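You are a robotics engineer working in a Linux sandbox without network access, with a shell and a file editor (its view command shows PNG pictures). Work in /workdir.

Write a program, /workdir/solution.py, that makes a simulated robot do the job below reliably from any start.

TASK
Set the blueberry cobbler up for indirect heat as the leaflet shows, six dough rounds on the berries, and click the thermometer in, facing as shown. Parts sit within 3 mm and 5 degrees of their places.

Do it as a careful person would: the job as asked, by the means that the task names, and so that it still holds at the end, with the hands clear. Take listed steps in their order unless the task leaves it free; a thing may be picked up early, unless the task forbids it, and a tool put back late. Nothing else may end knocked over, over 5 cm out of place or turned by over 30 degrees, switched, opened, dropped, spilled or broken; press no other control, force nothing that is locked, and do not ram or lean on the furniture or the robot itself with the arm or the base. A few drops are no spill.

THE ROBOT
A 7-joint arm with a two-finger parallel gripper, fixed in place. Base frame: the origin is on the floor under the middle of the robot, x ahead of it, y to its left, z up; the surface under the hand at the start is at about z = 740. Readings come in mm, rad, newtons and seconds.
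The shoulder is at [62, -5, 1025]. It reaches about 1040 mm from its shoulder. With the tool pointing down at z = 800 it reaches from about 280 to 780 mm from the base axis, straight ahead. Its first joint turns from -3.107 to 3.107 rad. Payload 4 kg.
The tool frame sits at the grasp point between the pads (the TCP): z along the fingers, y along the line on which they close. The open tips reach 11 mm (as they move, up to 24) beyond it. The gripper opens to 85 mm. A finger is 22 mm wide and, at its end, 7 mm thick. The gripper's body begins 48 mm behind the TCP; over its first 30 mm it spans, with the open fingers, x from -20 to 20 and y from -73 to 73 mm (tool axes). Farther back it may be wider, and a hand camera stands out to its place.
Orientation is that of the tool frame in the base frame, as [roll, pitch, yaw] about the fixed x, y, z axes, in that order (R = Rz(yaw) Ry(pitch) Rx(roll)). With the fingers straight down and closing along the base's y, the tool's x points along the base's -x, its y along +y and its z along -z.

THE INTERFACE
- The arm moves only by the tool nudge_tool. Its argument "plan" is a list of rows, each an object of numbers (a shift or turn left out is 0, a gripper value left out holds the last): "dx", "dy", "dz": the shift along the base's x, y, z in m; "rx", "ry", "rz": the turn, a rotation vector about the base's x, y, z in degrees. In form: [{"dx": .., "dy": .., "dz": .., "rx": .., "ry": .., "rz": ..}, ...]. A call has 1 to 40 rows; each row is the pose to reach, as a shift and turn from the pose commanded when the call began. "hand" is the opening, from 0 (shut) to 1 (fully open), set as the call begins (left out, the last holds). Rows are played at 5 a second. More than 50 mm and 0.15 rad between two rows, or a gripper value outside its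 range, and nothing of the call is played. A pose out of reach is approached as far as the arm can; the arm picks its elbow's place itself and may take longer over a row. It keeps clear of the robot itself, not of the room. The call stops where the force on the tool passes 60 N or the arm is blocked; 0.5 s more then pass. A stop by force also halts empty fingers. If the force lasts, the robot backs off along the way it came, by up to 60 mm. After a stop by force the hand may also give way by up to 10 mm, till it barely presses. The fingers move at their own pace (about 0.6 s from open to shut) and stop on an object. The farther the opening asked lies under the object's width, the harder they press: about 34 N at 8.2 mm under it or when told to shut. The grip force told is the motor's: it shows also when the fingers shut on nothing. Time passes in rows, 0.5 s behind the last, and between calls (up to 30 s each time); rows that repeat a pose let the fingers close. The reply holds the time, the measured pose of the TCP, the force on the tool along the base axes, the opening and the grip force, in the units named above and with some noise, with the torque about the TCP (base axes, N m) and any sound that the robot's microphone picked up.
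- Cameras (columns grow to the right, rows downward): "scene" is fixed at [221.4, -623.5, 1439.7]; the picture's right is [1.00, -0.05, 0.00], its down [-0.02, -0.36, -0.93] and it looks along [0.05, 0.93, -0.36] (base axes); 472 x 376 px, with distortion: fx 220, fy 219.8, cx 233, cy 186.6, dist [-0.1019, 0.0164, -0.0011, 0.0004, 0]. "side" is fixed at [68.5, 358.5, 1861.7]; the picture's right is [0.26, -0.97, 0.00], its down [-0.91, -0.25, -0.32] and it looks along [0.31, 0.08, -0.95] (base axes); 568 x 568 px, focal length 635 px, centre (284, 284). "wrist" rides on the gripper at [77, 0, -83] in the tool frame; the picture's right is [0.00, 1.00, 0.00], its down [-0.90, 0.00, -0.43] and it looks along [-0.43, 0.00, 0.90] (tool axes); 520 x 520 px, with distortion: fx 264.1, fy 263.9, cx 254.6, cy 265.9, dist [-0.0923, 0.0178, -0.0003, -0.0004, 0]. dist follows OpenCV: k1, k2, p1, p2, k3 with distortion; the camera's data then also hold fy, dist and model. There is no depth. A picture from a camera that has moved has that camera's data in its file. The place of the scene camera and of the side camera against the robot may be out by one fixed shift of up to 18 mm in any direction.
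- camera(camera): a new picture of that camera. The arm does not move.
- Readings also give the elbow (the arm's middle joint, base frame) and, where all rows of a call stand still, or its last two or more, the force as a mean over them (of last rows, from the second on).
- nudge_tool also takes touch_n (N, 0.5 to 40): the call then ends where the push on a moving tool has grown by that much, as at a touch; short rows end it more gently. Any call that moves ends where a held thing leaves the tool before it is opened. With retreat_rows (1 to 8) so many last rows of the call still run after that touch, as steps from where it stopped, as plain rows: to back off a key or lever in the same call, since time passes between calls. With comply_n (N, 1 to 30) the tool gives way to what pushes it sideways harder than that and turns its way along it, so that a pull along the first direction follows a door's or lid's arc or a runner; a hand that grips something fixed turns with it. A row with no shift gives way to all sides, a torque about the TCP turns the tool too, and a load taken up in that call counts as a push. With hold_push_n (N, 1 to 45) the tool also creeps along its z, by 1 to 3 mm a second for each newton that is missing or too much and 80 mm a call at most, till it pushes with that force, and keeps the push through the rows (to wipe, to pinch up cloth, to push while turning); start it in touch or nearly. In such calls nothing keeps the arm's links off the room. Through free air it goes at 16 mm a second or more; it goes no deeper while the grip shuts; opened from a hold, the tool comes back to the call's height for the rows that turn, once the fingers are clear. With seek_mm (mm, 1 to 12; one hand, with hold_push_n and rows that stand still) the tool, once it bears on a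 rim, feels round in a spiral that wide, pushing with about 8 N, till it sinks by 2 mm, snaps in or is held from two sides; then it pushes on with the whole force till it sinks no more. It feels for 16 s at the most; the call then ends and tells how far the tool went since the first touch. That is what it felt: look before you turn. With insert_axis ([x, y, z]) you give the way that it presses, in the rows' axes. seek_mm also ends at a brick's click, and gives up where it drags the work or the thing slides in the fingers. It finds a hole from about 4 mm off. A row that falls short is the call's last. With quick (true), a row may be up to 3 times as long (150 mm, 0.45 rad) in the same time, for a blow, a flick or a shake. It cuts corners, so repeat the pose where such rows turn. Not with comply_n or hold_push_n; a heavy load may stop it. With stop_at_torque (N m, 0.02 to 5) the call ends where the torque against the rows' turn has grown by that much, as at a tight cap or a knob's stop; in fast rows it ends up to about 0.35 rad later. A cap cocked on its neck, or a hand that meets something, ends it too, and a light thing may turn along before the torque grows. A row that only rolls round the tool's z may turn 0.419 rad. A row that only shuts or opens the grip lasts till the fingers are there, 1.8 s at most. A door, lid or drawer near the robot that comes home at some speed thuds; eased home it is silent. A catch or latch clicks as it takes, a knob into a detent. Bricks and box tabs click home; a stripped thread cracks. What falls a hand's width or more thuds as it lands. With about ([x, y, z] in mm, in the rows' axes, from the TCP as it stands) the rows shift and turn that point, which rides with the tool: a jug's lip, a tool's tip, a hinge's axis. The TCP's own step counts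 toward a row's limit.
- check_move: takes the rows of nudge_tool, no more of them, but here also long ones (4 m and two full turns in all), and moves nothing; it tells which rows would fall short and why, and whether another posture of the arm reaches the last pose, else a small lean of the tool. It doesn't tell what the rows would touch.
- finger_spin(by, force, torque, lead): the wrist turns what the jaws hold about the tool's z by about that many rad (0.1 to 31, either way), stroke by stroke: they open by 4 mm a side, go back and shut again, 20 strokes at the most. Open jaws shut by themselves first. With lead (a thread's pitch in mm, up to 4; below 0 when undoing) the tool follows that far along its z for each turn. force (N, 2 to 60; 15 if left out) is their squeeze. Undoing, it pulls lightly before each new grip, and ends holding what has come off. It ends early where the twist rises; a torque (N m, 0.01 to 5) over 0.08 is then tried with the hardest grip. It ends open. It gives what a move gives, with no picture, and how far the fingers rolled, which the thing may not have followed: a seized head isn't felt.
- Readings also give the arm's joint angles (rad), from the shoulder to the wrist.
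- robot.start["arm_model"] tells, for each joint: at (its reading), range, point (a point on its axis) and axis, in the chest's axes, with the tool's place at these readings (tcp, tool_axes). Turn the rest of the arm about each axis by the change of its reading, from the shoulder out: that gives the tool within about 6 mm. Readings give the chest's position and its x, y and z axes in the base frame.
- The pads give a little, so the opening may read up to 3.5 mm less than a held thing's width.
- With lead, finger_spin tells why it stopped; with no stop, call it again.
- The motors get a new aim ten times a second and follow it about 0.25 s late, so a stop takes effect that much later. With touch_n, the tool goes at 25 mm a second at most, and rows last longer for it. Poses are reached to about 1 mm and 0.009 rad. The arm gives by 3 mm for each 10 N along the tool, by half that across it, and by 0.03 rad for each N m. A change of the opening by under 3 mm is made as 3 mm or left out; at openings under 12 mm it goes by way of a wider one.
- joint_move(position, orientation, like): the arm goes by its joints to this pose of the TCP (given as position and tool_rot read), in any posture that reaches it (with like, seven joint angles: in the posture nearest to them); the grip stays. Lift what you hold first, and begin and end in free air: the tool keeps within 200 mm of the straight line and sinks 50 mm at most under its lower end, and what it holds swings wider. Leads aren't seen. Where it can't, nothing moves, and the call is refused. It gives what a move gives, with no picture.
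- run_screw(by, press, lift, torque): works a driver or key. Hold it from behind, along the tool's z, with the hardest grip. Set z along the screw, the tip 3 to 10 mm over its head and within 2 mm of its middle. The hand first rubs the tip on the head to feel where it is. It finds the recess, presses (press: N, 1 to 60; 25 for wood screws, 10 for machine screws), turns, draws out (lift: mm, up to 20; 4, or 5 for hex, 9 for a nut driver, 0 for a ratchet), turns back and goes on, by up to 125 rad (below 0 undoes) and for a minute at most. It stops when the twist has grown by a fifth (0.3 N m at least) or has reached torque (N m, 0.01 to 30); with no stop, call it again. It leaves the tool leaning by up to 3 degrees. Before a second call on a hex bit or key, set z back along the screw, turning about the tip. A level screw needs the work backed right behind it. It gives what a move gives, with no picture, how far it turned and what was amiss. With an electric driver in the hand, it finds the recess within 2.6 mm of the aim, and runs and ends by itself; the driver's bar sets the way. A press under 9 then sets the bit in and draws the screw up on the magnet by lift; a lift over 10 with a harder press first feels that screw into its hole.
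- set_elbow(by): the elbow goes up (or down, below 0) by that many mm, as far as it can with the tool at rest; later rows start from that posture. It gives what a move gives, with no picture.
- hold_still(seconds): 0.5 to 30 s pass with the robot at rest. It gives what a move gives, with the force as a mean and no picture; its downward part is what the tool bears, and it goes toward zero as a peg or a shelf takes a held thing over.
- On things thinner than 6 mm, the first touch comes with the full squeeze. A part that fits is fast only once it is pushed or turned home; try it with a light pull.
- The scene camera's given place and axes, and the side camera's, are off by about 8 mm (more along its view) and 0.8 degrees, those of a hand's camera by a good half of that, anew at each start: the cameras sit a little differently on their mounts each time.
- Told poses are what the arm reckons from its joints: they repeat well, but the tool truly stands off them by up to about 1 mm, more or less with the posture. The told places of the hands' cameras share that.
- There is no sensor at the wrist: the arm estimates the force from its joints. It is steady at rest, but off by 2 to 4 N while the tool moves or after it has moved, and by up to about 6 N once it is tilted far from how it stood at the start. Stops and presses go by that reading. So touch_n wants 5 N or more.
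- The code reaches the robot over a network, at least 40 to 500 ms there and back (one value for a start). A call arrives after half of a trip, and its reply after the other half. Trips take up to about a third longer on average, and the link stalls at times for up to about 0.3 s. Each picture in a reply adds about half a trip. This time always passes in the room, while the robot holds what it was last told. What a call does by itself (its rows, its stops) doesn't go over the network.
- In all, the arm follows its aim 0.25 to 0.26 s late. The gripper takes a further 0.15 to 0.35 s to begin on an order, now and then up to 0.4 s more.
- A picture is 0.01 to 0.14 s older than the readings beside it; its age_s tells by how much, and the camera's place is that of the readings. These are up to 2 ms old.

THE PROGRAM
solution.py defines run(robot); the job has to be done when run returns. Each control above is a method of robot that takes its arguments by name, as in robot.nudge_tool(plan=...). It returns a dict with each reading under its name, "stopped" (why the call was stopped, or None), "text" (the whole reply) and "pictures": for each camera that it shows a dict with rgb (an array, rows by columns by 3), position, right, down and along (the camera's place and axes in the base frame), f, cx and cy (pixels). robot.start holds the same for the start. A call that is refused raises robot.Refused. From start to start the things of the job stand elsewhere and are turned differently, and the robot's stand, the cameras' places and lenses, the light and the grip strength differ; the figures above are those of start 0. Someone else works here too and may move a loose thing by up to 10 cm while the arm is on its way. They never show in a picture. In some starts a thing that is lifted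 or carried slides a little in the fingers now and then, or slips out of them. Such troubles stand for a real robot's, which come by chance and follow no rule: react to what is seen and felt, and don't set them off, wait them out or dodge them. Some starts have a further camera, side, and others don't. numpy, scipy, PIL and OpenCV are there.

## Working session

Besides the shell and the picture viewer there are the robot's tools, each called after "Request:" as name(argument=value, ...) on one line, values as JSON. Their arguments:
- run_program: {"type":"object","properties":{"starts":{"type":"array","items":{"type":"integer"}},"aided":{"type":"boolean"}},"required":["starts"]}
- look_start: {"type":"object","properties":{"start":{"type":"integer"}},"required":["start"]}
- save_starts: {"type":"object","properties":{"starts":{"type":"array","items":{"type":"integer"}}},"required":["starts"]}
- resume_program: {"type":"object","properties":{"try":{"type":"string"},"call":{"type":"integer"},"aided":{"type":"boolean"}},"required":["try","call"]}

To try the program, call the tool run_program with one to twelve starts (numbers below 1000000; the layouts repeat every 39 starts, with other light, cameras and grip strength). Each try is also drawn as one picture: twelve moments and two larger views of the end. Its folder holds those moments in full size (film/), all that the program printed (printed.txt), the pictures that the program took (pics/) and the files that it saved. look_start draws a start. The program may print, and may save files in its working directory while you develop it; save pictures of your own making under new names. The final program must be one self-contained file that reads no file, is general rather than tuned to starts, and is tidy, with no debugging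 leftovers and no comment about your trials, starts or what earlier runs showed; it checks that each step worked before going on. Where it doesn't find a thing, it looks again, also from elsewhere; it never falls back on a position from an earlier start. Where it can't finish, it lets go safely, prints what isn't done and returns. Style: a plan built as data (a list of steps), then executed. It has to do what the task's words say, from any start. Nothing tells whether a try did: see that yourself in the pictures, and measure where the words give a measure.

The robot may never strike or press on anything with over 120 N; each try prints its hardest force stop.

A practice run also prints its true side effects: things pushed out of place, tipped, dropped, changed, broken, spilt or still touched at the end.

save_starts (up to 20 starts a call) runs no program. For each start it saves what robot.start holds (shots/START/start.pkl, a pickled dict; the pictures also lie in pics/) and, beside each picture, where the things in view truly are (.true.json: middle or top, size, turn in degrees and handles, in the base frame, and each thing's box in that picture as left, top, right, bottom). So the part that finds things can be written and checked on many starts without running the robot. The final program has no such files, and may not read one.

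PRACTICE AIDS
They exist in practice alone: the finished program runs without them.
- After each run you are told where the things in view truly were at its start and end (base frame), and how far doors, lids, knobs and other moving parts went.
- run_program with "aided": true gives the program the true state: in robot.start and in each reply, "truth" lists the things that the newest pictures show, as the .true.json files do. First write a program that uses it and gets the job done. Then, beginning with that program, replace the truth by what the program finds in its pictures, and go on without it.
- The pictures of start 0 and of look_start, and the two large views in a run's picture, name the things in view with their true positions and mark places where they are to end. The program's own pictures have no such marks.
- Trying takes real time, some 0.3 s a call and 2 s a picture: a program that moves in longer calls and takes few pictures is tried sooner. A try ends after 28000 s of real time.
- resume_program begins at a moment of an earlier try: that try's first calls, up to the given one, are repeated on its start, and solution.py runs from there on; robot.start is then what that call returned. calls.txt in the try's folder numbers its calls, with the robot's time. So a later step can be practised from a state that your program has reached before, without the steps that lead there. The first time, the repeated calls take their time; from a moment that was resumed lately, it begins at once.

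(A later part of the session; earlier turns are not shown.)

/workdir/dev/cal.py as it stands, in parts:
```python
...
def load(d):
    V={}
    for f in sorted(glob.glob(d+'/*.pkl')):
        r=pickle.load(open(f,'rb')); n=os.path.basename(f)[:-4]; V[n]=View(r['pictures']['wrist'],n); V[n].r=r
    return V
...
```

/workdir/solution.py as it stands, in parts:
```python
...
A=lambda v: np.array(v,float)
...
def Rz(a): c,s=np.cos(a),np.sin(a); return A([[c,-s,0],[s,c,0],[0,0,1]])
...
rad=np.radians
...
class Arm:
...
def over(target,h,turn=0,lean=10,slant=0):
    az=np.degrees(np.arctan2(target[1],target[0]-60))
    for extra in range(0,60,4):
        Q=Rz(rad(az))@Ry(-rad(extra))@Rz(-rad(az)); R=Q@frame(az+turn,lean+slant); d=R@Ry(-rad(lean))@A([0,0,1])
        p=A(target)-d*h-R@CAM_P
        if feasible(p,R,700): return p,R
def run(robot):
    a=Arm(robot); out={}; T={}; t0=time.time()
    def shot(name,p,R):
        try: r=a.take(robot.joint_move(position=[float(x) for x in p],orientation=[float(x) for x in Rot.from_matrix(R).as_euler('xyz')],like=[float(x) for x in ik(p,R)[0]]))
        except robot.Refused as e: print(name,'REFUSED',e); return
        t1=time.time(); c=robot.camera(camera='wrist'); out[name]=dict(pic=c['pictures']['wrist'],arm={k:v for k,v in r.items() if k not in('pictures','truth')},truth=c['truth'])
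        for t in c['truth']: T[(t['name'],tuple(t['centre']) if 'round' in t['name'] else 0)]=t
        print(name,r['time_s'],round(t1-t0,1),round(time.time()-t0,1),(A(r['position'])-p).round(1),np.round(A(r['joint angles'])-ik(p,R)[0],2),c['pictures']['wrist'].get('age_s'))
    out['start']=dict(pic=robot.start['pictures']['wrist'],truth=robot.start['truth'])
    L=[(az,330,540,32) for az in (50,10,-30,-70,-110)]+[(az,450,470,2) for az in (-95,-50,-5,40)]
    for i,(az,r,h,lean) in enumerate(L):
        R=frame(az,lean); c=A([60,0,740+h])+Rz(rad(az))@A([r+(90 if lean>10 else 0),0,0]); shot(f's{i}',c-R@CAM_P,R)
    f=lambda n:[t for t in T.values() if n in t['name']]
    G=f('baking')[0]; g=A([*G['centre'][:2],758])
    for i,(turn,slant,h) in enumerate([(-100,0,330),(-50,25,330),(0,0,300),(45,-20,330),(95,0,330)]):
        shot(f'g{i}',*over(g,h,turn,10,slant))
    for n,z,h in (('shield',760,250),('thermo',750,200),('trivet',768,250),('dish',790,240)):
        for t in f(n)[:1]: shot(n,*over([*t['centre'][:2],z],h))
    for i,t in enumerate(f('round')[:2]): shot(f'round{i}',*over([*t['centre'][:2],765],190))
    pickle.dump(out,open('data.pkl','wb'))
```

Request:
run_program(starts=[0,3], aided=true)

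```text
start 0: the program ran to its end; ended at 76 s after 39 calls; force stops 0; side effects: none; picture: runs/014_start0/film.png
truly, at the start (base frame, mm): iron baking grate middle [545.0, 508.0, 757.0], turned -91.0 degrees; heat shield middle [521.0, 812.0, 750.0], turned 176.0 degrees; wire trivet middle [638.0, 142.0, 755.0], turned -156.0 degrees; blueberry dish middle [369.0, 182.0, 766.0], turned -77.0 degrees; dough round middle [288.0, 606.0, 758.0], turned 1.0 degrees; dough round middle [308.0, 491.0, 758.0], turned -68.0 degrees; dough round middle [307.0, 415.0, 758.0], turned -45.0 degrees; dough round middle [388.0, 617.0, 755.0], turned 38.0 degrees; dough round middle [382.0, 491.0, 758.0], turned 1.0 degrees; dough round middle [381.0, 415.0, 758.0], turned 24.0 degrees; grate thermometer middle [289.0, 696.0, 748.0], turned -92.0 degrees; floured board middle [345.0, 491.0, 744.0], turned -91.0 degrees; leaflet middle [772.0, 498.0, 873.0], turned -93.0 degrees
truly, at the end (base frame, mm): iron baking grate middle [545.0, 508.0, 757.0], turned -91.0 degrees; heat shield middle [521.0, 812.0, 750.0], turned 176.0 degrees; wire trivet middle [638.0, 142.0, 755.0], turned -156.0 degrees; blueberry dish middle [369.0, 182.0, 766.0], turned -77.0 degrees; dough round middle [288.0, 606.0, 758.0], turned 1.0 degrees; dough round middle [308.0, 491.0, 758.0], turned -68.0 degrees; dough round middle [307.0, 415.0, 758.0], turned -45.0 degrees; dough round middle [388.0, 617.0, 755.0], turned 38.0 degrees; dough round middle [382.0, 491.0, 758.0], turned 1.0 degrees; dough round middle [381.0, 415.0, 758.0], turned 24.0 degrees; grate thermometer middle [289.0, 696.0, 748.0], turned -92.0 degrees; floured board middle [345.0, 491.0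, 744.0], turned -91.0 degrees; wooden block middle [325.0, 735.0, 751.0], turned -90.0 degrees
s0 7.8 3.4 4.7 [-0.1  0.1 -0.2] [-0.05  0.   -0.04 -0.   -0.01  0.    0.01] 0.087
s1 10.7 6.0 6.6 [0.6 0.1 0.2] [ 0.    0.    0.01 -0.01 -0.    0.01  0.01] 0.09
s2 13.5 7.8 8.5 [-0.3 -0.4  0.2] [ 0.02  0.    0.03 -0.   -0.    0.    0.01] 0.09
s3 REFUSED it found no way there; nothing moved
s4 20.4 11.6 12.4 [-0.   0.1  0.3] [ 0.07  0.    0.05 -0.    0.02  0.01 -0.02] 0.082
s5 23.0 13.6 14.2 [ 0.3 -0.1 -0.4] [-0.04 -0.   -0.04  0.    0.   -0.01 -0.  ] 0.073
s6 26.2 15.6 16.3 [0.  0.2 0. ] [ 0.02  0.    0.02 -0.   -0.    0.    0.  ] 0.071
s7 29.3 17.6 18.2 [-0.1  0.6 -0.3] [-0.05  0.   -0.06 -0.    0.    0.   -0.01] 0.077
s8 32.3 19.6 20.3 [-0.4  0.6  0.1] [-0.07  0.   -0.08 -0.    0.01  0.   -0.01] 0.083
g0 39.1 23.2 23.8 [-0.   0.1 -0.3] [ 0.01 -0.    0.04  0.   -0.02 -0.01  0.02] 0.085
g1 41.6 25.0 25.6 [ 0.7 -0.3  0.8] [ 0.01 -0.    0.03  0.   -0.02 -0.01  0.02] 0.083
g2 47.6 28.4 29.0 [0.1 0.1 0.1] [-0.01 -0.   -0.02  0.    0.02 -0.   -0.01] 0.078
g3 50.6 30.3 30.8 [-0.4 -0.3 -0.1] [-0.01 -0.   -0.04  0.01  0.03 -0.   -0.01] 0.101
g4 55.3 32.8 33.4 [0.1 0.1 0.5] [-0.    0.   -0.01 -0.    0.01  0.   -0.01] 0.081
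shield 61.9 36.2 36.8 [0.3 0.4 0.2] [ 0.    0.    0.02 -0.   -0.03  0.    0.02] 0.101
thermo 63.8 37.5 38.0 [-1.   0.   0.4] [-0.01 -0.   -0.02  0.01  0.02 -0.01 -0.01] 0.087
trivet 67.4 39.5 40.1 [-0.5 -0.4  0.4] [ 0.01 -0.    0.02  0.   -0.01 -0.    0.02] 0.077
dish 70.3 41.2 41.7 [0.1 0.3 0.6] [-0.05 -0.   -0.04  0.   -0.   -0.    0.01] 0.097
round0 73.6 43.0 43.5 [-0.2  0.2  0.1] [ 0.   -0.    0.    0.   -0.   -0.01  0.  ] 0.076
round1 75.6 44.4 44.8 [ 0.6 -0.1  0.8] [ 0.01 -0.    0.01 -0.   -0.01  0.    0.01] 0.078

start 3: the program ran to its end; ended at 72 s after 40 calls; force stops 0; side effects: none; picture: runs/014_start3/film.png
truly, at the start (base frame, mm): iron baking grate middle [452.0, -446.0, 757.0], turned 177.0 degrees; heat shield middle [763.0, -410.0, 750.0], turned -86.0 degrees; wire trivet middle [146.0, -566.0, 755.0], turned -121.0 degrees; blueberry dish middle [204.0, -243.0, 766.0], turned 174.0 degrees; dough round middle [588.0, -182.0, 756.0], turned -6.0 degrees; dough round middle [481.0, -210.0, 758.0], turned -160.0 degrees; dough round middle [389.0, -185.0, 758.0], turned -49.0 degrees; dough round middle [598.0, -281.0, 757.0], turned 90.0 degrees; dough round middle [468.0, -293.0, 758.0], turned 88.0 degrees; dough round middle [401.0, -280.0, 758.0], turned -68.0 degrees; grate thermometer middle [841.0, -329.0, 767.0], turned 105.0 degrees; floured board middle [479.0, -247.0, 744.0], turned 177.0 degrees; wooden block middle [735.0, -225.0, 751.0], turned -180.0 degrees
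truly, at the end (base frame, mm): iron baking grate middle [452.0, -446.0, 757.0], turned 177.0 degrees; heat shield middle [763.0, -410.0, 750.0], turned -86.0 degrees; wire trivet middle [146.0, -566.0, 755.0], turned -121.0 degrees; blueberry dish middle [204.0, -243.0, 766.0], turned 174.0 degrees; dough round middle [588.0, -182.0, 756.0], turned -6.0 degrees; dough round middle [481.0, -210.0, 758.0], turned -160.0 degrees; dough round middle [389.0, -185.0, 758.0], turned -49.0 degrees; dough round middle [598.0, -281.0, 757.0], turned 90.0 degrees; dough round middle [468.0, -293.0, 758.0], turned 88.0 degrees; dough round middle [401.0, -280.0, 758.0], turned -68.0 degrees; grate thermometer middle [841.0, -329.0, 767.0], turned 105.0 degrees; floured board middle [479.0, -247.0, 744.0], turned 177.0 degrees; wooden block middle [735.0, -225.0, 751.0], turned -180.0 degrees
s0 8.0 3.6 4.4 [0.3 0.1 0.2] [ 0.01  0.    0.01 -0.   -0.01  0.    0.01] 0.046
s1 10.7 5.5 6.2 [-0.5 -0.5 -0. ] [ 0.   -0.    0.01  0.01 -0.   -0.01  0.01] 0.023
s2 13.3 7.3 8.1 [-0.3 -0.2 -0.2] [ 0.02  0.    0.03 -0.    0.    0.   -0.  ] 0.043
s3 16.1 9.3 9.9 [ 0.   0.1 -0. ] [ 0.    0.    0.   -0.   -0.    0.    0.01] 0.03
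s4 18.6 11.1 11.8 [-0.5  0.2 -0. ] [ 0.06 -0.    0.06  0.    0.02  0.   -0.02] 0.03
s5 21.0 13.0 13.6 [ 0.6 -0.4 -0.5] [-0.03  0.   -0.04 -0.    0.   -0.   -0.  ] 0.02
s6 24.0 15.0 15.6 [ 0.  -0.1  0.2] [-0.02 -0.   -0.02  0.    0.   -0.   -0.  ] 0.03
s7 26.8 16.8 17.4 [-0.   0.3 -0.4] [-0.07  0.   -0.08 -0.    0.01  0.   -0.01] 0.037
s8 29.7 18.6 19.3 [-0.6  0.4  0.1] [-0.02 -0.   -0.02  0.    0.    0.   -0.  ] 0.044
g0 36.1 22.2 22.8 [-0.3  0.2 -0.2] [-0.    0.    0.   -0.01 -0.01  0.01  0.01] 0.028
g1 39.3 24.2 24.8 [0.4 0.1 0.3] [ 0. -0.  0.  0.  0.  0. -0.] 0.025
g2 45.8 27.8 28.4 [0.2 0.2 0.5] [ 0.01 -0.    0.02 -0.   -0.    0.    0.  ] 0.045
g3 48.7 29.7 30.3 [0.4 0.2 0.1] [ 0.    0.    0.01 -0.   -0.01  0.    0.  ] 0.045
g4 52.9 32.2 32.8 [-0.1 -0.4 -0.3] [-0.02  0.   -0.04 -0.    0.03 -0.   -0.02] 0.032
shield 59.1 35.4 35.9 [-0.2 -0.1  0.1] [ 0.    0.    0.02 -0.01 -0.03  0.01  0.02] 0.043
thermo 60.6 36.5 37.0 [ 0.  -0.3  0.1] [ 0.    0.    0.01 -0.01 -0.01  0.01  0.01] 0.023
trivet 64.0 38.3 38.8 [-0.6  0.3  0. ] [ 0.02 -0.    0.03  0.   -0.02 -0.    0.02] 0.04
dish 67.0 40.1 40.6 [-0.8  0.3  0.3] [-0.05 -0.   -0.03  0.   -0.02  0.    0.03] 0.043
round0 69.9 41.7 42.3 [0.2 0.1 0.1] [ 0. -0.  0. -0. -0.  0.  0.] 0.02
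round1 71.6 43.0 43.4 [-0.1  0.1  0.4] [ 0.02 -0.    0.03  0.01 -0.03 -0.01  0.03] 0.04
```

```bash
cd /workdir; python3 -c "
import cv2,numpy as np,pickle
d=pickle.load(open('runs/014_start3/data.pkl','rb'))
L=[cv2.resize(v['pic']['rgb'],(390,390),interpolation=cv2.INTER_AREA) for k,v in d.items() if k!='start']
cv2.imwrite('dev/v.png',np.vstack([np.hstack(L[i:i+5]) for i in range(0,20,5)])[...,::-1])"
```

```text
(no output)
```

View /workdir/dev/v.png

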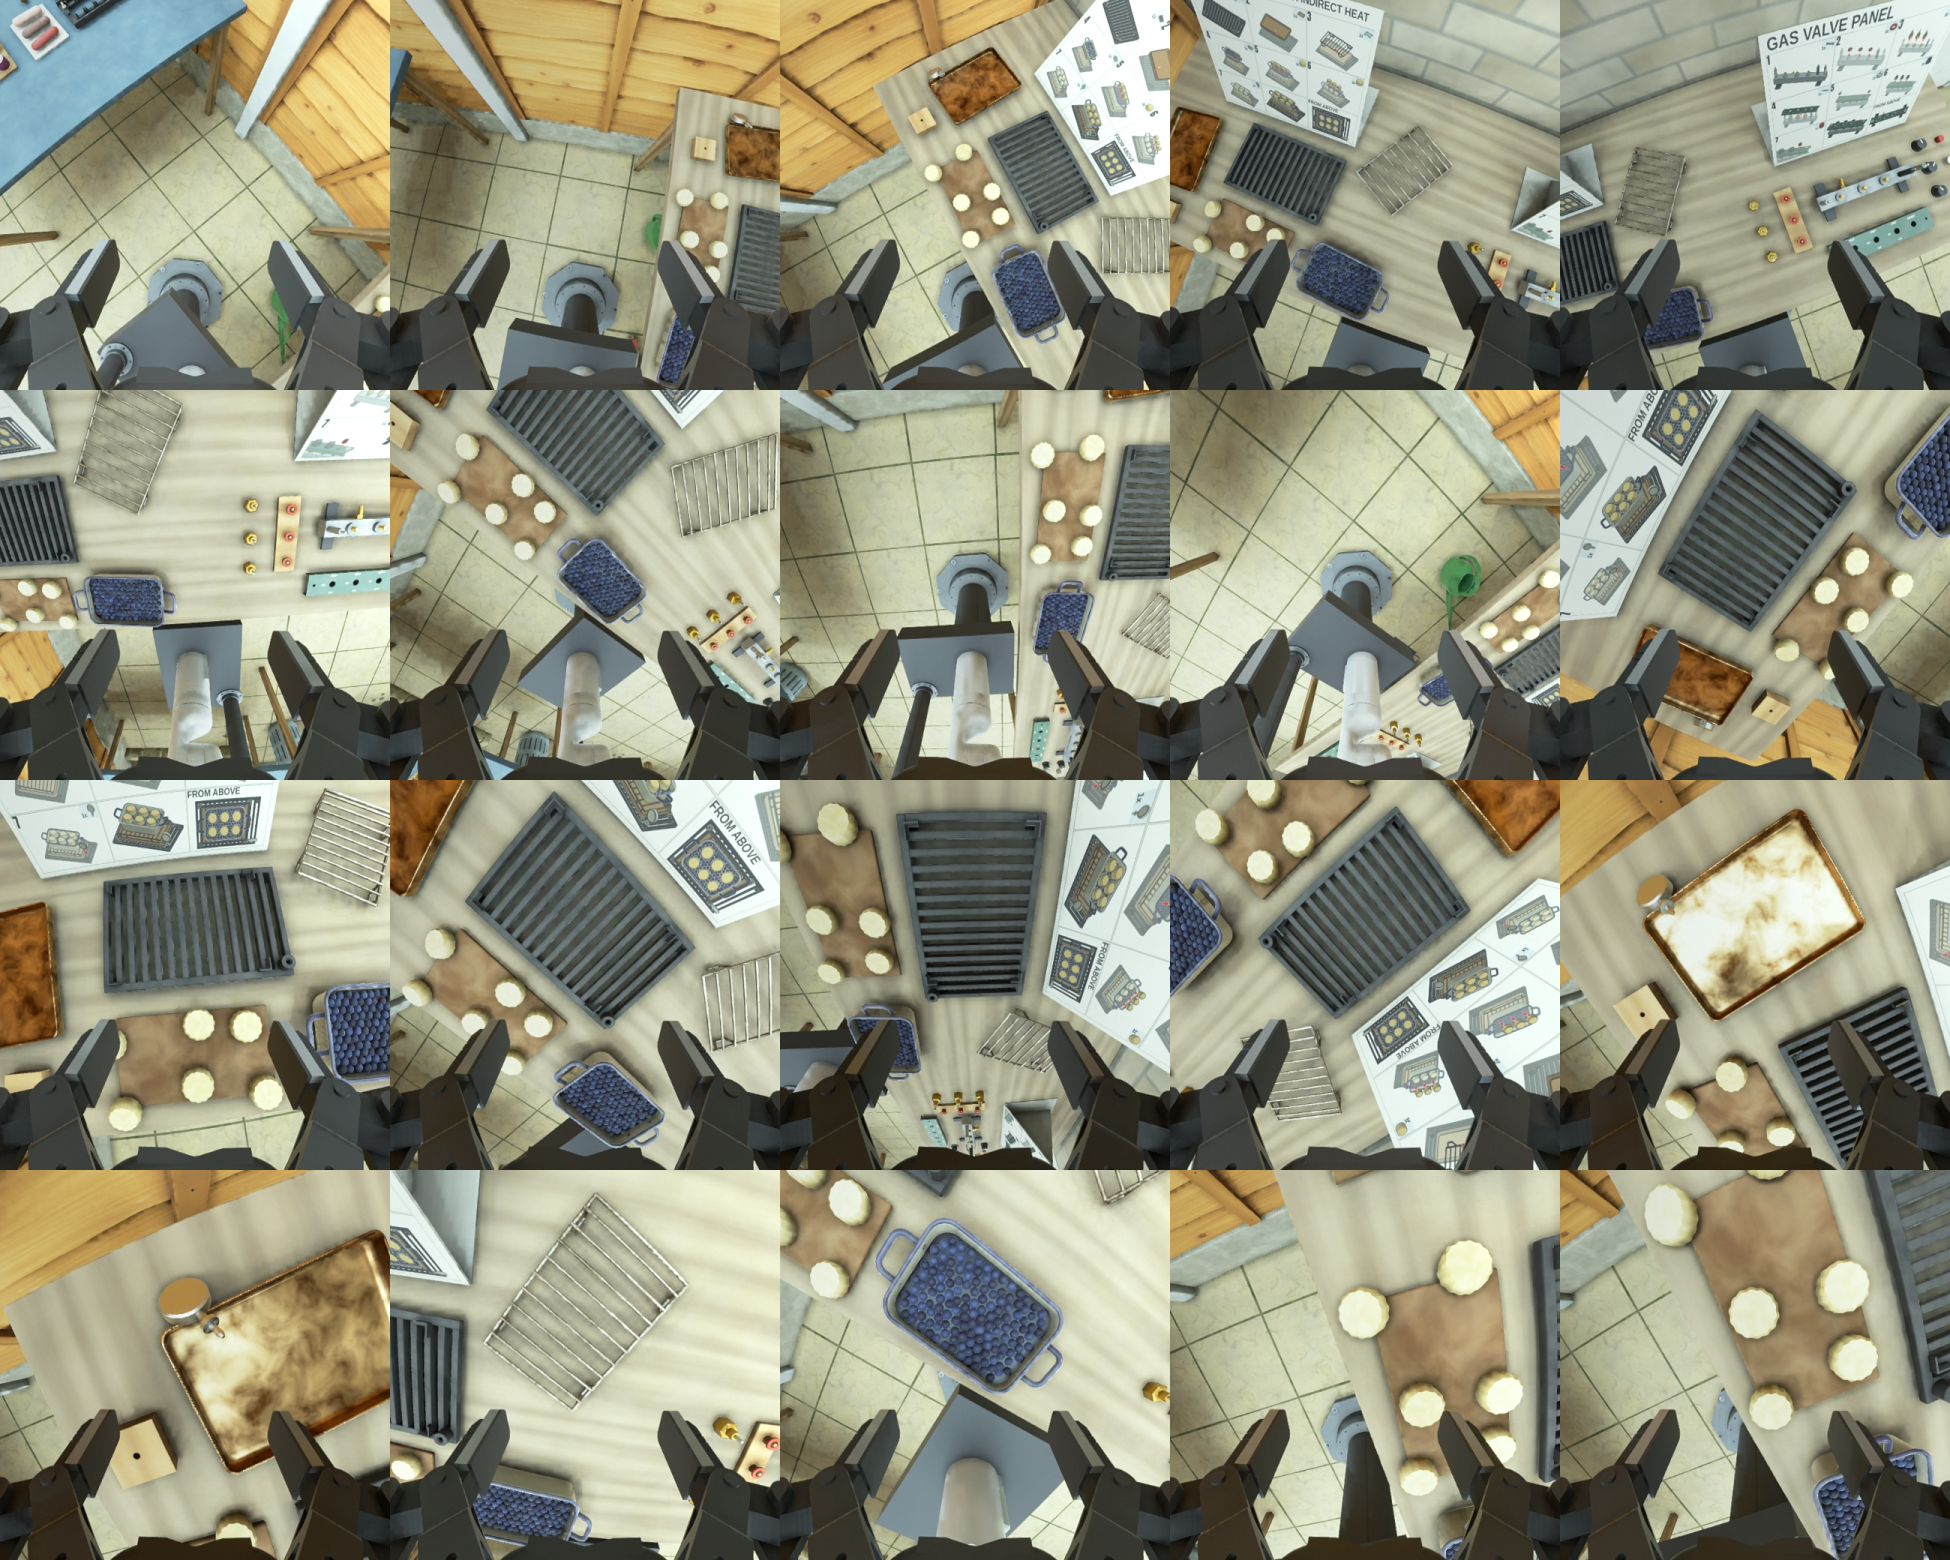

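```bash
cd /workdir; python3 - <<'E'
s=open('solution.py').read()
s=s.replace("""        print(name,r['time_s']""","""        0 and print(name,r['time_s']""")
s=s.replace("""    L=[(az,330,540,32) for az in (50,10,-30,-70,-110)]+[(az,450,470,2) for az in (-95,-50,-5,40)]""","""    a0=np.degrees(np.arctan2(a.p[1],a.p[0]-60)); L=[(az,330,540,32) for az in (a0,min(a0+35,60),a0-35)]""")
s=s.replace("""    for n,z,h in (('shield'""","""    X=Rz(rad(G['yaw']))@A([1,0,0]); Y=Rz(rad(G['yaw']))@A([0,1,0])
    if Y@(g-[60,0,0])<0: X,Y=-X,-Y
    for i,(x,y) in enumerate([(290,-40),(0,-170),(-270,-130)]): shot(f'z{i}',*over(g+X*x+Y*y,420,0,20))
    for n,z,h in (('shield'""")
open('solution.py','w').write(s)
E
cp solution.py dev/collect.py
```

```text
(no output)
```

Request:
run_program(starts=[40,41,43,44,45,46,47,48,49,50,51,52], aided=true)

```text
start 40: the program ran to its end; ended at 74 s after 34 calls; force stops 0; side effects: none; picture: runs/015_start40/film.png
truly, at the start (base frame, mm): iron baking grate middle [547.0, 419.0, 757.0], turned -88.0 degrees; heat shield middle [535.0, 743.0, 750.0], turned 102.0 degrees; wire trivet middle [596.0, 60.0, 755.0], turned 16.0 degrees; blueberry dish middle [358.0, 108.0, 766.0], turned -84.0 degrees; dough round middle [302.0, 572.0, 754.0], turned 134.0 degrees; dough round middle [489.0, 207.0, 750.0], turned -22.0 degrees; dough round middle [323.0, 341.0, 758.0], turned 121.0 degrees; dough round middle [342.0, 778.0, 750.0], turned 153.0 degrees; dough round middle [388.0, 507.0, 758.0], turned -54.0 degrees; dough round middle [586.0, 215.0, 750.0], turned -46.0 degrees; grate thermometer middle [393.0, 570.0, 752.0], turned 6.0 degrees; floured board middle [341.0, 439.0, 744.0], turned -92.0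 degrees; wooden block middle [325.0, 685.0, 751.0], turned -90.0 degrees
truly, at the end (base frame, mm): iron baking grate middle [547.0, 419.0, 757.0], turned -88.0 degrees; heat shield middle [535.0, 743.0, 750.0], turned 102.0 degrees; wire trivet middle [596.0, 60.0, 755.0], turned 16.0 degrees; blueberry dish middle [358.0, 108.0, 766.0], turned -84.0 degrees; dough round middle [302.0, 572.0, 754.0], turned 134.0 degrees; dough round middle [489.0, 207.0, 750.0], turned -22.0 degrees; dough round middle [323.0, 341.0, 758.0], turned 121.0 degrees; dough round middle [342.0, 778.0, 750.0], turned 153.0 degrees; dough round middle [388.0, 507.0, 758.0], turned -54.0 degrees; dough round middle [586.0, 215.0, 750.0], turned -46.0 degrees; grate thermometer middle [393.0, 570.0, 752.0], turned 6.0 degrees; floured board middle [341.0, 439.0, 744.0], turned -92.0 degrees; gas valve middle [465.0, -150.0, 764.0], turned -73.0 degrees; gas valve middle [395.0, -150.0, 764.0], turned -90.0 degrees; gas valve middle [535.0, -150.0, 764.0], turned -56.0 degrees; sealing washer middle [407.0, -235.0, 762.0], turned -90.0 degrees

start 41: the program ran to its end; ended at 69 s after 34 calls; force stops 0; side effects: none; picture: runs/015_start41/film.png
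truly, at the start (base frame, mm): iron baking grate middle [497.0, 439.0, 757.0], turned -92.0 degrees; heat shield middle [477.0, 698.0, 750.0], turned 0.0 degrees; wire trivet middle [508.0, 102.0, 755.0], turned -86.0 degrees; blueberry dish middle [315.0, 121.0, 766.0], turned -76.0 degrees; dough round middle [245.0, 613.0, 750.0], turned 101.0 degrees; dough round middle [228.0, 446.0, 758.0], turned 12.0 degrees; dough round middle [250.0, 365.0, 758.0], turned -44.0 degrees; dough round middle [321.0, 509.0, 758.0], turned 98.0 degrees; dough round middle [324.0, 441.0, 758.0], turned 2.0 degrees; dough round middle [327.0, 318.0, 756.0], turned 55.0 degrees; grate thermometer middle [288.0, 808.0, 748.0], turned 145.0 degrees; floured board middle [287.0, 441.0, 744.0], turned -90.0 degrees; wooden block middle [275.0, 685.0, 751.0], turned -90.0 degrees
truly, at the end (base frame, mm): iron baking grate middle [497.0, 439.0, 757.0], turned -92.0 degrees; heat shield middle [477.0, 698.0, 750.0], turned 0.0 degrees; wire trivet middle [508.0, 102.0, 755.0], turned -86.0 degrees; blueberry dish middle [315.0, 121.0, 766.0], turned -76.0 degrees; dough round middle [245.0, 613.0, 750.0], turned 101.0 degrees; dough round middle [228.0, 446.0, 758.0], turned 12.0 degrees; dough round middle [250.0, 365.0, 758.0], turned -44.0 degrees; dough round middle [321.0, 509.0, 758.0], turned 98.0 degrees; dough round middle [324.0, 441.0, 758.0], turned 2.0 degrees; dough round middle [327.0, 318.0, 756.0], turned 55.0 degrees; grate thermometer middle [288.0, 808.0, 748.0], turned 145.0 degrees; floured board middle [287.0, 441.0, 744.0], turned -90.0 degrees; wooden block middle [275.0, 685.0, 751.0], turned -90.0 degrees

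start 43: the program ran to its end; ended at 78 s after 34 calls; force stops 0; side effects: none; picture: runs/015_start43/film.png
truly, at the start (base frame, mm): iron baking grate middle [691.0, 158.0, 757.0], turned -91.0 degrees; heat shield middle [659.0, 466.0, 750.0], turned 96.0 degrees; wire trivet middle [792.0, -160.0, 755.0], turned -102.0 degrees; blueberry dish middle [488.0, -134.0, 766.0], turned -94.0 degrees; dough round middle [451.0, 314.0, 758.0], turned 25.0 degrees; dough round middle [425.0, 232.0, 757.0], turned 168.0 degrees; dough round middle [438.0, 86.0, 757.0], turned 72.0 degrees; dough round middle [511.0, 71.0, 754.0], turned 156.0 degrees; dough round middle [530.0, 205.0, 758.0], turned 2.0 degrees; dough round middle [443.0, 160.0, 758.0], turned 16.0 degrees; grate thermometer middle [456.0, 552.0, 748.0], turned -92.0 degrees; wooden block middle [475.0, 435.0, 751.0], turned -90.0 degrees; floured board middle [493.0, 205.0, 744.0], turned -90.0 degrees
truly, at the end (base frame, mm): iron baking grate middle [691.0, 158.0, 757.0], turned -91.0 degrees; heat shield middle [659.0, 466.0, 750.0], turned 96.0 degrees; wire trivet middle [792.0, -160.0, 755.0], turned -102.0 degrees; blueberry dish middle [488.0, -134.0, 766.0], turned -94.0 degrees; dough round middle [451.0, 314.0, 758.0], turned 25.0 degrees; dough round middle [425.0, 232.0, 757.0], turned 168.0 degrees; dough round middle [438.0, 86.0, 757.0], turned 72.0 degrees; dough round middle [511.0, 71.0, 754.0], turned 156.0 degrees; dough round middle [530.0, 205.0, 758.0], turned 2.0 degrees; dough round middle [443.0, 160.0, 758.0], turned 16.0 degrees; grate thermometer middle [456.0, 552.0, 748.0], turned -92.0 degrees; floured board middle [493.0, 205.0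, 744.0], turned -90.0 degrees; wooden block middle [475.0, 435.0, 751.0], turned -90.0 degrees

start 44: the program ran to its end; ended at 64 s after 34 calls; force stops 0; side effects: none; picture: runs/015_start44/film.png
truly, at the start (base frame, mm): iron baking grate middle [505.0, 402.0, 757.0], turned -90.0 degrees; heat shield middle [461.0, 666.0, 750.0], turned -2.0 degrees; wire trivet middle [522.0, 55.0, 755.0], turned -92.0 degrees; blueberry dish middle [323.0, 117.0, 766.0], turned -88.0 degrees; dough round middle [223.0, 486.0, 757.0], turned 109.0 degrees; dough round middle [239.0, 412.0, 758.0], turned 126.0 degrees; dough round middle [323.0, 413.0, 758.0], turned -1.0 degrees; dough round middle [222.0, 325.0, 757.0], turned -144.0 degrees; dough round middle [298.0, 563.0, 750.0], turned -160.0 degrees; dough round middle [333.0, 312.0, 758.0], turned 13.0 degrees; grate thermometer middle [217.0, 558.0, 748.0], turned 39.0 degrees; wooden block middle [275.0, 635.0, 751.0], turned -90.0 degrees; floured board middle [293.0, 405.0, 744.0], turned -90.0 degrees
truly, at the end (base frame, mm): iron baking grate middle [505.0, 402.0, 757.0], turned -90.0 degrees; heat shield middle [461.0, 666.0, 750.0], turned -2.0 degrees; wire trivet middle [522.0, 55.0, 755.0], turned -92.0 degrees; blueberry dish middle [323.0, 117.0, 766.0], turned -88.0 degrees; dough round middle [223.0, 486.0, 757.0], turned 109.0 degrees; dough round middle [239.0, 412.0, 758.0], turned 126.0 degrees; dough round middle [323.0, 413.0, 758.0], turned -1.0 degrees; dough round middle [222.0, 325.0, 757.0], turned -144.0 degrees; dough round middle [298.0, 563.0, 750.0], turned -160.0 degrees; dough round middle [333.0, 312.0, 758.0], turned 13.0 degrees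; grate thermometer middle [217.0, 558.0, 748.0], turned 39.0 degrees; floured board middle [293.0, 405.0, 744.0], turned -90.0 degrees; wooden block middle [275.0, 635.0, 751.0], turned -90.0 degrees

start 45: the program ran to its end; ended at 66 s after 34 calls; force stops 0; side effects: none; picture: runs/015_start45/film.png
truly, at the start (base frame, mm): iron baking grate middle [612.0, -138.0, 757.0], turned -135.0 degrees; heat shield middle [770.0, 66.0, 750.0], turned -44.0 degrees; wire trivet middle [510.0, -484.0, 755.0], turned 133.0 degrees; blueberry dish middle [249.0, -244.0, 766.0], turned -144.0 degrees; dough round middle [562.0, 117.0, 756.0], turned -41.0 degrees; dough round middle [478.0, 54.0, 758.0], turned 49.0 degrees; dough round middle [413.0, 16.0, 758.0], turned -99.0 degrees; dough round middle [576.0, 26.0, 758.0], turned -71.0 degrees; dough round middle [517.0, -22.0, 758.0], turned -48.0 degrees; dough round middle [478.0, -73.0, 758.0], turned 24.0 degrees; grate thermometer middle [766.0, 267.0, 748.0], turned 38.0 degrees; wooden block middle [644.0, 184.0, 751.0], turned -135.0 degrees; floured board middle [494.0, 6.0, 744.0], turned -140.0 degrees
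truly, at the end (base frame, mm): iron baking grate middle [612.0, -138.0, 757.0], turned -135.0 degrees; heat shield middle [770.0, 66.0, 750.0], turned -44.0 degrees; wire trivet middle [510.0, -484.0, 755.0], turned 133.0 degrees; blueberry dish middle [249.0, -244.0, 766.0], turned -144.0 degrees; dough round middle [562.0, 117.0, 756.0], turned -41.0 degrees; dough round middle [478.0, 54.0, 758.0], turned 49.0 degrees; dough round middle [413.0, 16.0, 758.0], turned -99.0 degrees; dough round middle [576.0, 26.0, 758.0], turned -71.0 degrees; dough round middle [517.0, -22.0, 758.0], turned -48.0 degrees; dough round middle [478.0, -73.0, 758.0], turned 24.0 degrees; grate thermometer middle [766.0, 267.0, 748.0], turned 38.0 degrees; floured board middle [494.0, 6.0, 744.0], turned -140.0 degrees; wooden block middle [644.0, 184.0, 751.0], turned -135.0 degrees

start 46: the program crashed; ended at 59 s after 28 calls; force stops 0; side effects: none; picture: runs/015_start46/film.png
truly, at the start (base frame, mm): iron baking grate middle [385.0, -430.0, 757.0], turned -180.0 degrees; heat shield middle [653.0, -387.0, 750.0], turned -89.0 degrees; wire trivet middle [40.0, -568.0, 755.0], turned 59.0 degrees; blueberry dish middle [56.0, -242.0, 766.0], turned 178.0 degrees; dough round middle [458.0, -185.0, 758.0], turned -151.0 degrees; dough round middle [764.0, -229.0, 750.0], turned -87.0 degrees; dough round middle [300.0, -179.0, 756.0], turned 105.0 degrees; dough round middle [498.0, -285.0, 758.0], turned -149.0 degrees; dough round middle [406.0, -286.0, 758.0], turned -87.0 degrees; dough round middle [312.0, -255.0, 758.0], turned -63.0 degrees; grate thermometer middle [573.0, -197.0, 748.0], turned -174.0 degrees; floured board middle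 [405.0, -249.0, 744.0], turned -179.0 degrees; wooden block middle [635.0, -225.0, 751.0], turned -180.0 degrees
truly, at the end (base frame, mm): iron baking grate middle [385.0, -430.0, 757.0], turned -180.0 degrees; heat shield middle [653.0, -387.0, 750.0], turned -89.0 degrees; wire trivet middle [40.0, -568.0, 755.0], turned 59.0 degrees; blueberry dish middle [56.0, -242.0, 766.0], turned 178.0 degrees; dough round middle [458.0, -185.0, 758.0], turned -151.0 degrees; dough round middle [764.0, -229.0, 750.0], turned -87.0 degrees; dough round middle [300.0, -179.0, 756.0], turned 105.0 degrees; dough round middle [498.0, -285.0, 758.0], turned -149.0 degrees; dough round middle [406.0, -286.0, 758.0], turned -87.0 degrees; dough round middle [312.0, -255.0, 758.0], turned -63.0 degrees; grate thermometer middle [573.0, -197.0, 748.0], turned -174.0 degrees; gas valve middle [-200.0, -435.0, 764.0], turned -146.0 degrees; gas valve middle [-200.0, -365.0, 764.0], turned -163.0 degrees; gas valve middle [-200.0, -295.0, 764.0], turned 180.0 degrees; sealing washer middle [-285.0, -423.0, 762.0], turned -180.0 degrees; sealing washer middle [-285.0, -365.0, 762.0], turned -180.0 degrees
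Traceback (most recent call last):
  File "solution.py", line 113, in run
    for t in f(n)[:1]: shot(n,*over([*t['centre'][:2],z],h))
                       ~~~~^^^^^^^^^^^^^^^^^^^^^^^^^^^^^^^^^
TypeError: Value after * must be an iterable, not NoneType

start 47: the program ran to its end; ended at 61 s after 34 calls; force stops 0; side effects: none; picture: runs/015_start47/film.png
truly, at the start (base frame, mm): iron baking grate middle [544.0, 455.0, 757.0], turned -91.0 degrees; heat shield middle [528.0, 754.0, 750.0], turned -171.0 degrees; wire trivet middle [583.0, 100.0, 755.0], turned -72.0 degrees; blueberry dish middle [368.0, 150.0, 766.0], turned -87.0 degrees; dough round middle [311.0, 513.0, 758.0], turned -142.0 degrees; dough round middle [397.0, 416.0, 758.0], turned 27.0 degrees; dough round middle [307.0, 330.0, 758.0], turned 75.0 degrees; dough round middle [398.0, 495.0, 758.0], turned -20.0 degrees; dough round middle [324.0, 814.0, 750.0], turned 112.0 degrees; dough round middle [400.0, 344.0, 758.0], turned 26.0 degrees; grate thermometer middle [381.0, 551.0, 753.0], turned -175.0 degrees; floured board middle [362.0, 419.0, 744.0], turned -89.0 degrees
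truly, at the end (base frame, mm): iron baking grate middle [544.0, 455.0, 757.0], turned -91.0 degrees; heat shield middle [528.0, 754.0, 750.0], turned -171.0 degrees; wire trivet middle [583.0, 100.0, 755.0], turned -72.0 degrees; blueberry dish middle [368.0, 150.0, 766.0], turned -87.0 degrees; dough round middle [311.0, 513.0, 758.0], turned -142.0 degrees; dough round middle [397.0, 416.0, 758.0], turned 27.0 degrees; dough round middle [307.0, 330.0, 758.0], turned 75.0 degrees; dough round middle [398.0, 495.0, 758.0], turned -20.0 degrees; dough round middle [324.0, 814.0, 750.0], turned 112.0 degrees; dough round middle [400.0, 344.0, 758.0], turned 26.0 degrees; grate thermometer middle [381.0, 551.0, 753.0], turned -175.0 degrees; floured board middle [362.0, 419.0, 744.0], turned -89.0 degrees; wooden block middle [325.0, 685.0, 751.0], turned -90.0 degrees

start 48: the program ran to its end; ended at 63 s after 33 calls; force stops 0; side effects: none; picture: runs/015_start48/film.png
truly, at the start (base frame, mm): iron baking grate middle [587.0, 384.0, 757.0], turned -85.0 degrees; heat shield middle [603.0, 690.0, 750.0], turned 84.0 degrees; wire trivet middle [651.0, 12.0, 755.0], turned -95.0 degrees; blueberry dish middle [442.0, 42.0, 766.0], turned 75.0 degrees; dough round middle [405.0, 568.0, 750.0], turned 140.0 degrees; dough round middle [356.0, 405.0, 758.0], turned -67.0 degrees; dough round middle [324.0, 322.0, 757.0], turned 13.0 degrees; dough round middle [430.0, 481.0, 758.0], turned -21.0 degrees; dough round middle [430.0, 405.0, 758.0], turned 2.0 degrees; dough round middle [420.0, 238.0, 750.0], turned -30.0 degrees; grate thermometer middle [503.0, 732.0, 748.0], turned -19.0 degrees; gas valve middle [515.0, -200.0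, 764.0], turned -73.0 degrees; gas valve middle [585.0, -200.0, 764.0], turned -56.0 degrees; gas valve middle [445.0, -200.0, 764.0], turned -90.0 degrees; sealing washer middle [515.0, -285.0, 762.0], turned -90.0 degrees; sealing washer middle [573.0, -285.0, 762.0], turned -90.0 degrees
truly, at the end (base frame, mm): iron baking grate middle [587.0, 384.0, 757.0], turned -85.0 degrees; heat shield middle [603.0, 690.0, 750.0], turned 84.0 degrees; wire trivet middle [651.0, 12.0, 755.0], turned -95.0 degrees; blueberry dish middle [442.0, 42.0, 766.0], turned 75.0 degrees; dough round middle [405.0, 568.0, 750.0], turned 140.0 degrees; dough round middle [356.0, 405.0, 758.0], turned -67.0 degrees; dough round middle [324.0, 322.0, 757.0], turned 13.0 degrees; dough round middle [430.0, 481.0, 758.0], turned -21.0 degrees; dough round middle [430.0, 405.0, 758.0], turned 2.0 degrees; dough round middle [420.0, 238.0, 750.0], turned -30.0 degrees; grate thermometer middle [503.0, 732.0, 748.0], turned -19.0 degrees; floured board middle [393.0, 405.0, 744.0], turned -90.0 degrees; wooden block middle [374.0, 683.0, 751.0], turned -82.0 degrees
s2 REFUSED it found no way there; nothing moved

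start 49: the program ran to its end; ended at 66 s after 34 calls; force stops 0; side effects: none; picture: runs/015_start49/film.png
truly, at the start (base frame, mm): iron baking grate middle [530.0, 435.0, 757.0], turned -90.0 degrees; heat shield middle [566.0, 738.0, 750.0], turned 14.0 degrees; wire trivet middle [550.0, 143.0, 755.0], turned -90.0 degrees; blueberry dish middle [383.0, 81.0, 766.0], turned 85.0 degrees; dough round middle [290.0, 376.0, 758.0], turned -76.0 degrees; dough round middle [348.0, 764.0, 750.0], turned 37.0 degrees; dough round middle [280.0, 294.0, 754.0], turned 154.0 degrees; dough round middle [381.0, 497.0, 758.0], turned -103.0 degrees; dough round middle [373.0, 600.0, 750.0], turned 10.0 degrees; dough round middle [372.0, 353.0, 758.0], turned 26.0 degrees; grate thermometer middle [242.0, 679.0, 747.0], turned 81.0 degrees; floured board middle [333.0, 428.0, 744.0], turned -89.0 degrees; gas valve middle [395.0, -150.0, 764.0], turned -90.0 degrees; gas valve middle [465.0, -150.0, 764.0], turned -73.0 degrees; gas valve middle [535.0, -150.0, 764.0], turned -56.0 degrees
truly, at the end (base frame, mm): iron baking grate middle [530.0, 435.0, 757.0], turned -90.0 degrees; heat shield middle [566.0, 738.0, 750.0], turned 14.0 degrees; wire trivet middle [550.0, 143.0, 755.0], turned -90.0 degrees; blueberry dish middle [383.0, 81.0, 766.0], turned 85.0 degrees; dough round middle [290.0, 376.0, 758.0], turned -76.0 degrees; dough round middle [348.0, 764.0, 750.0], turned 37.0 degrees; dough round middle [280.0, 294.0, 754.0], turned 154.0 degrees; dough round middle [381.0, 497.0, 758.0], turned -103.0 degrees; dough round middle [373.0, 600.0, 750.0], turned 10.0 degrees; dough round middle [372.0, 353.0, 758.0],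 turned 26.0 degrees; grate thermometer middle [242.0, 679.0, 747.0], turned 81.0 degrees; wooden block middle [325.0, 685.0, 751.0], turned -90.0 degrees; floured board middle [333.0, 428.0, 744.0], turned -89.0 degrees

start 50: the program ran to its end; ended at 64 s after 34 calls; force stops 0; side effects: none; picture: runs/015_start50/film.png
truly, at the start (base frame, mm): iron baking grate middle [593.0, -449.0, 757.0], turned -179.0 degrees; heat shield middle [894.0, -420.0, 750.0], turned 0.0 degrees; wire trivet middle [240.0, -530.0, 755.0], turned -85.0 degrees; blueberry dish middle [281.0, -269.0, 766.0], turned -173.0 degrees; dough round middle [710.0, -207.0, 758.0], turned 115.0 degrees; dough round middle [605.0, -217.0, 758.0], turned -156.0 degrees; dough round middle [491.0, -194.0, 758.0], turned 32.0 degrees; dough round middle [682.0, -289.0, 758.0], turned -110.0 degrees; dough round middle [606.0, -291.0, 758.0], turned -87.0 degrees; dough round middle [530.0, -292.0, 758.0], turned -64.0 degrees; grate thermometer middle [794.0, -185.0, 748.0], turned -78.0 degrees
truly, at the end (base frame, mm): iron baking grate middle [593.0, -449.0, 757.0], turned -179.0 degrees; heat shield middle [894.0, -420.0, 750.0], turned 0.0 degrees; wire trivet middle [240.0, -530.0, 755.0], turned -85.0 degrees; blueberry dish middle [281.0, -269.0, 766.0], turned -173.0 degrees; dough round middle [710.0, -207.0, 758.0], turned 115.0 degrees; dough round middle [605.0, -217.0, 758.0], turned -156.0 degrees; dough round middle [491.0, -194.0, 758.0], turned 32.0 degrees; dough round middle [682.0, -289.0, 758.0], turned -110.0 degrees; dough round middle [606.0, -291.0, 758.0], turned -87.0 degrees; dough round middle [530.0, -292.0, 758.0],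 turned -64.0 degrees; grate thermometer middle [794.0, -185.0, 748.0], turned -78.0 degrees; floured board middle [605.0, -254.0, 744.0], turned -179.0 degrees; wooden block middle [835.0, -225.0, 751.0], turned -180.0 degrees

start 51: the program crashed; ended at 58 s after 28 calls; force stops 0; side effects: none; picture: runs/015_start51/film.png
truly, at the start (base frame, mm): iron baking grate middle [497.0, 362.0, 757.0], turned -93.0 degrees; heat shield middle [489.0, 725.0, 750.0], turned 13.0 degrees; wire trivet middle [599.0, -5.0, 755.0], turned -89.0 degrees; blueberry dish middle [296.0, 110.0, 766.0], turned -94.0 degrees; dough round middle [256.0, 481.0, 758.0], turned -90.0 degrees; dough round middle [256.0, 405.0, 758.0], turned -67.0 degrees; dough round middle [253.0, 300.0, 758.0], turned 45.0 degrees; dough round middle [338.0, 484.0, 758.0], turned -49.0 degrees; dough round middle [265.0, 560.0, 750.0], turned 74.0 degrees; dough round middle [335.0, 309.0, 758.0], turned 136.0 degrees; grate thermometer middle [262.0, 744.0, 748.0], turned 151.0 degrees; leaflet middle [720.0, 385.0, 873.0], turned -92.0 degrees; floured board middle [293.0, 405.0, 744.0], turned -90.0 degrees
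truly, at the end (base frame, mm): iron baking grate middle [497.0, 362.0, 757.0], turned -93.0 degrees; heat shield middle [489.0, 725.0, 750.0], turned 13.0 degrees; wire trivet middle [599.0, -5.0, 755.0], turned -89.0 degrees; blueberry dish middle [296.0, 110.0, 766.0], turned -94.0 degrees; dough round middle [256.0, 481.0, 758.0], turned -90.0 degrees; dough round middle [256.0, 405.0, 758.0], turned -67.0 degrees; dough round middle [253.0, 300.0, 758.0], turned 45.0 degrees; dough round middle [338.0, 484.0, 758.0], turned -49.0 degrees; dough round middle [265.0, 560.0, 750.0], turned 74.0 degrees; dough round middle [335.0, 309.0, 758.0], turned 136.0 degrees; grate thermometer middle [262.0, 744.0, 748.0], turned 151.0 degrees; gas valve middle [485.0, -200.0, 764.0], turned -56.0 degrees; gas valve middle [415.0, -200.0, 764.0], turned -73.0 degrees; gas valve middle [345.0, -200.0, 764.0], turned -90.0 degrees; sealing washer middle [473.0, -285.0, 762.0], turned -90.0 degrees; sealing washer middle [415.0, -285.0, 762.0], turned -90.0 degrees
Traceback (most recent call last):
  File "solution.py", line 113, in run
    for t in f(n)[:1]: shot(n,*over([*t['centre'][:2],z],h))
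                       ~~~~^^^^^^^^^^^^^^^^^^^^^^^^^^^^^^^^^
TypeError: Value after * must be an iterable, not NoneType

start 52: the program ran to its end; ended at 65 s after 34 calls; force stops 0; side effects: none; picture: runs/015_start52/film.png
truly, at the start (base frame, mm): iron baking grate middle [539.0, -450.0, 757.0], turned 177.0 degrees; heat shield middle [845.0, -406.0, 750.0], turned 99.0 degrees; wire trivet middle [148.0, -507.0, 755.0], turned -112.0 degrees; blueberry dish middle [201.0, -260.0, 766.0], turned 178.0 degrees; dough round middle [646.0, -198.0, 758.0], turned -60.0 degrees; dough round middle [626.0, -276.0, 758.0], turned 67.0 degrees; dough round middle [542.0, -170.0, 756.0], turned 73.0 degrees; dough round middle [378.0, -268.0, 750.0], turned 96.0 degrees; dough round middle [716.0, -199.0, 750.0], turned -81.0 degrees; dough round middle [555.0, -279.0, 758.0], turned -157.0 degrees; grate thermometer middle [876.0, -224.0, 748.0], turned -117.0 degrees; floured board middle [555.0, -243.0, 744.0], turned -180.0 degrees; wooden block middle [785.0, -225.0, 751.0], turned -180.0 degrees
truly, at the end (base frame, mm): iron baking grate middle [539.0, -450.0, 757.0], turned 177.0 degrees; heat shield middle [845.0, -406.0, 750.0], turned 99.0 degrees; wire trivet middle [148.0, -507.0, 755.0], turned -112.0 degrees; blueberry dish middle [201.0, -260.0, 766.0], turned 178.0 degrees; dough round middle [646.0, -198.0, 758.0], turned -60.0 degrees; dough round middle [626.0, -276.0, 758.0], turned 67.0 degrees; dough round middle [542.0, -170.0, 756.0], turned 73.0 degrees; dough round middle [378.0, -268.0, 750.0], turned 96.0 degrees; dough round middle [716.0, -199.0, 750.0], turned -81.0 degrees; dough round middle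 [555.0, -279.0, 758.0], turned -157.0 degrees; grate thermometer middle [876.0, -224.0, 748.0], turned -117.0 degrees; floured board middle [555.0, -243.0, 744.0], turned -180.0 degrees; wooden block middle [785.0, -225.0, 751.0], turned -180.0 degrees
```

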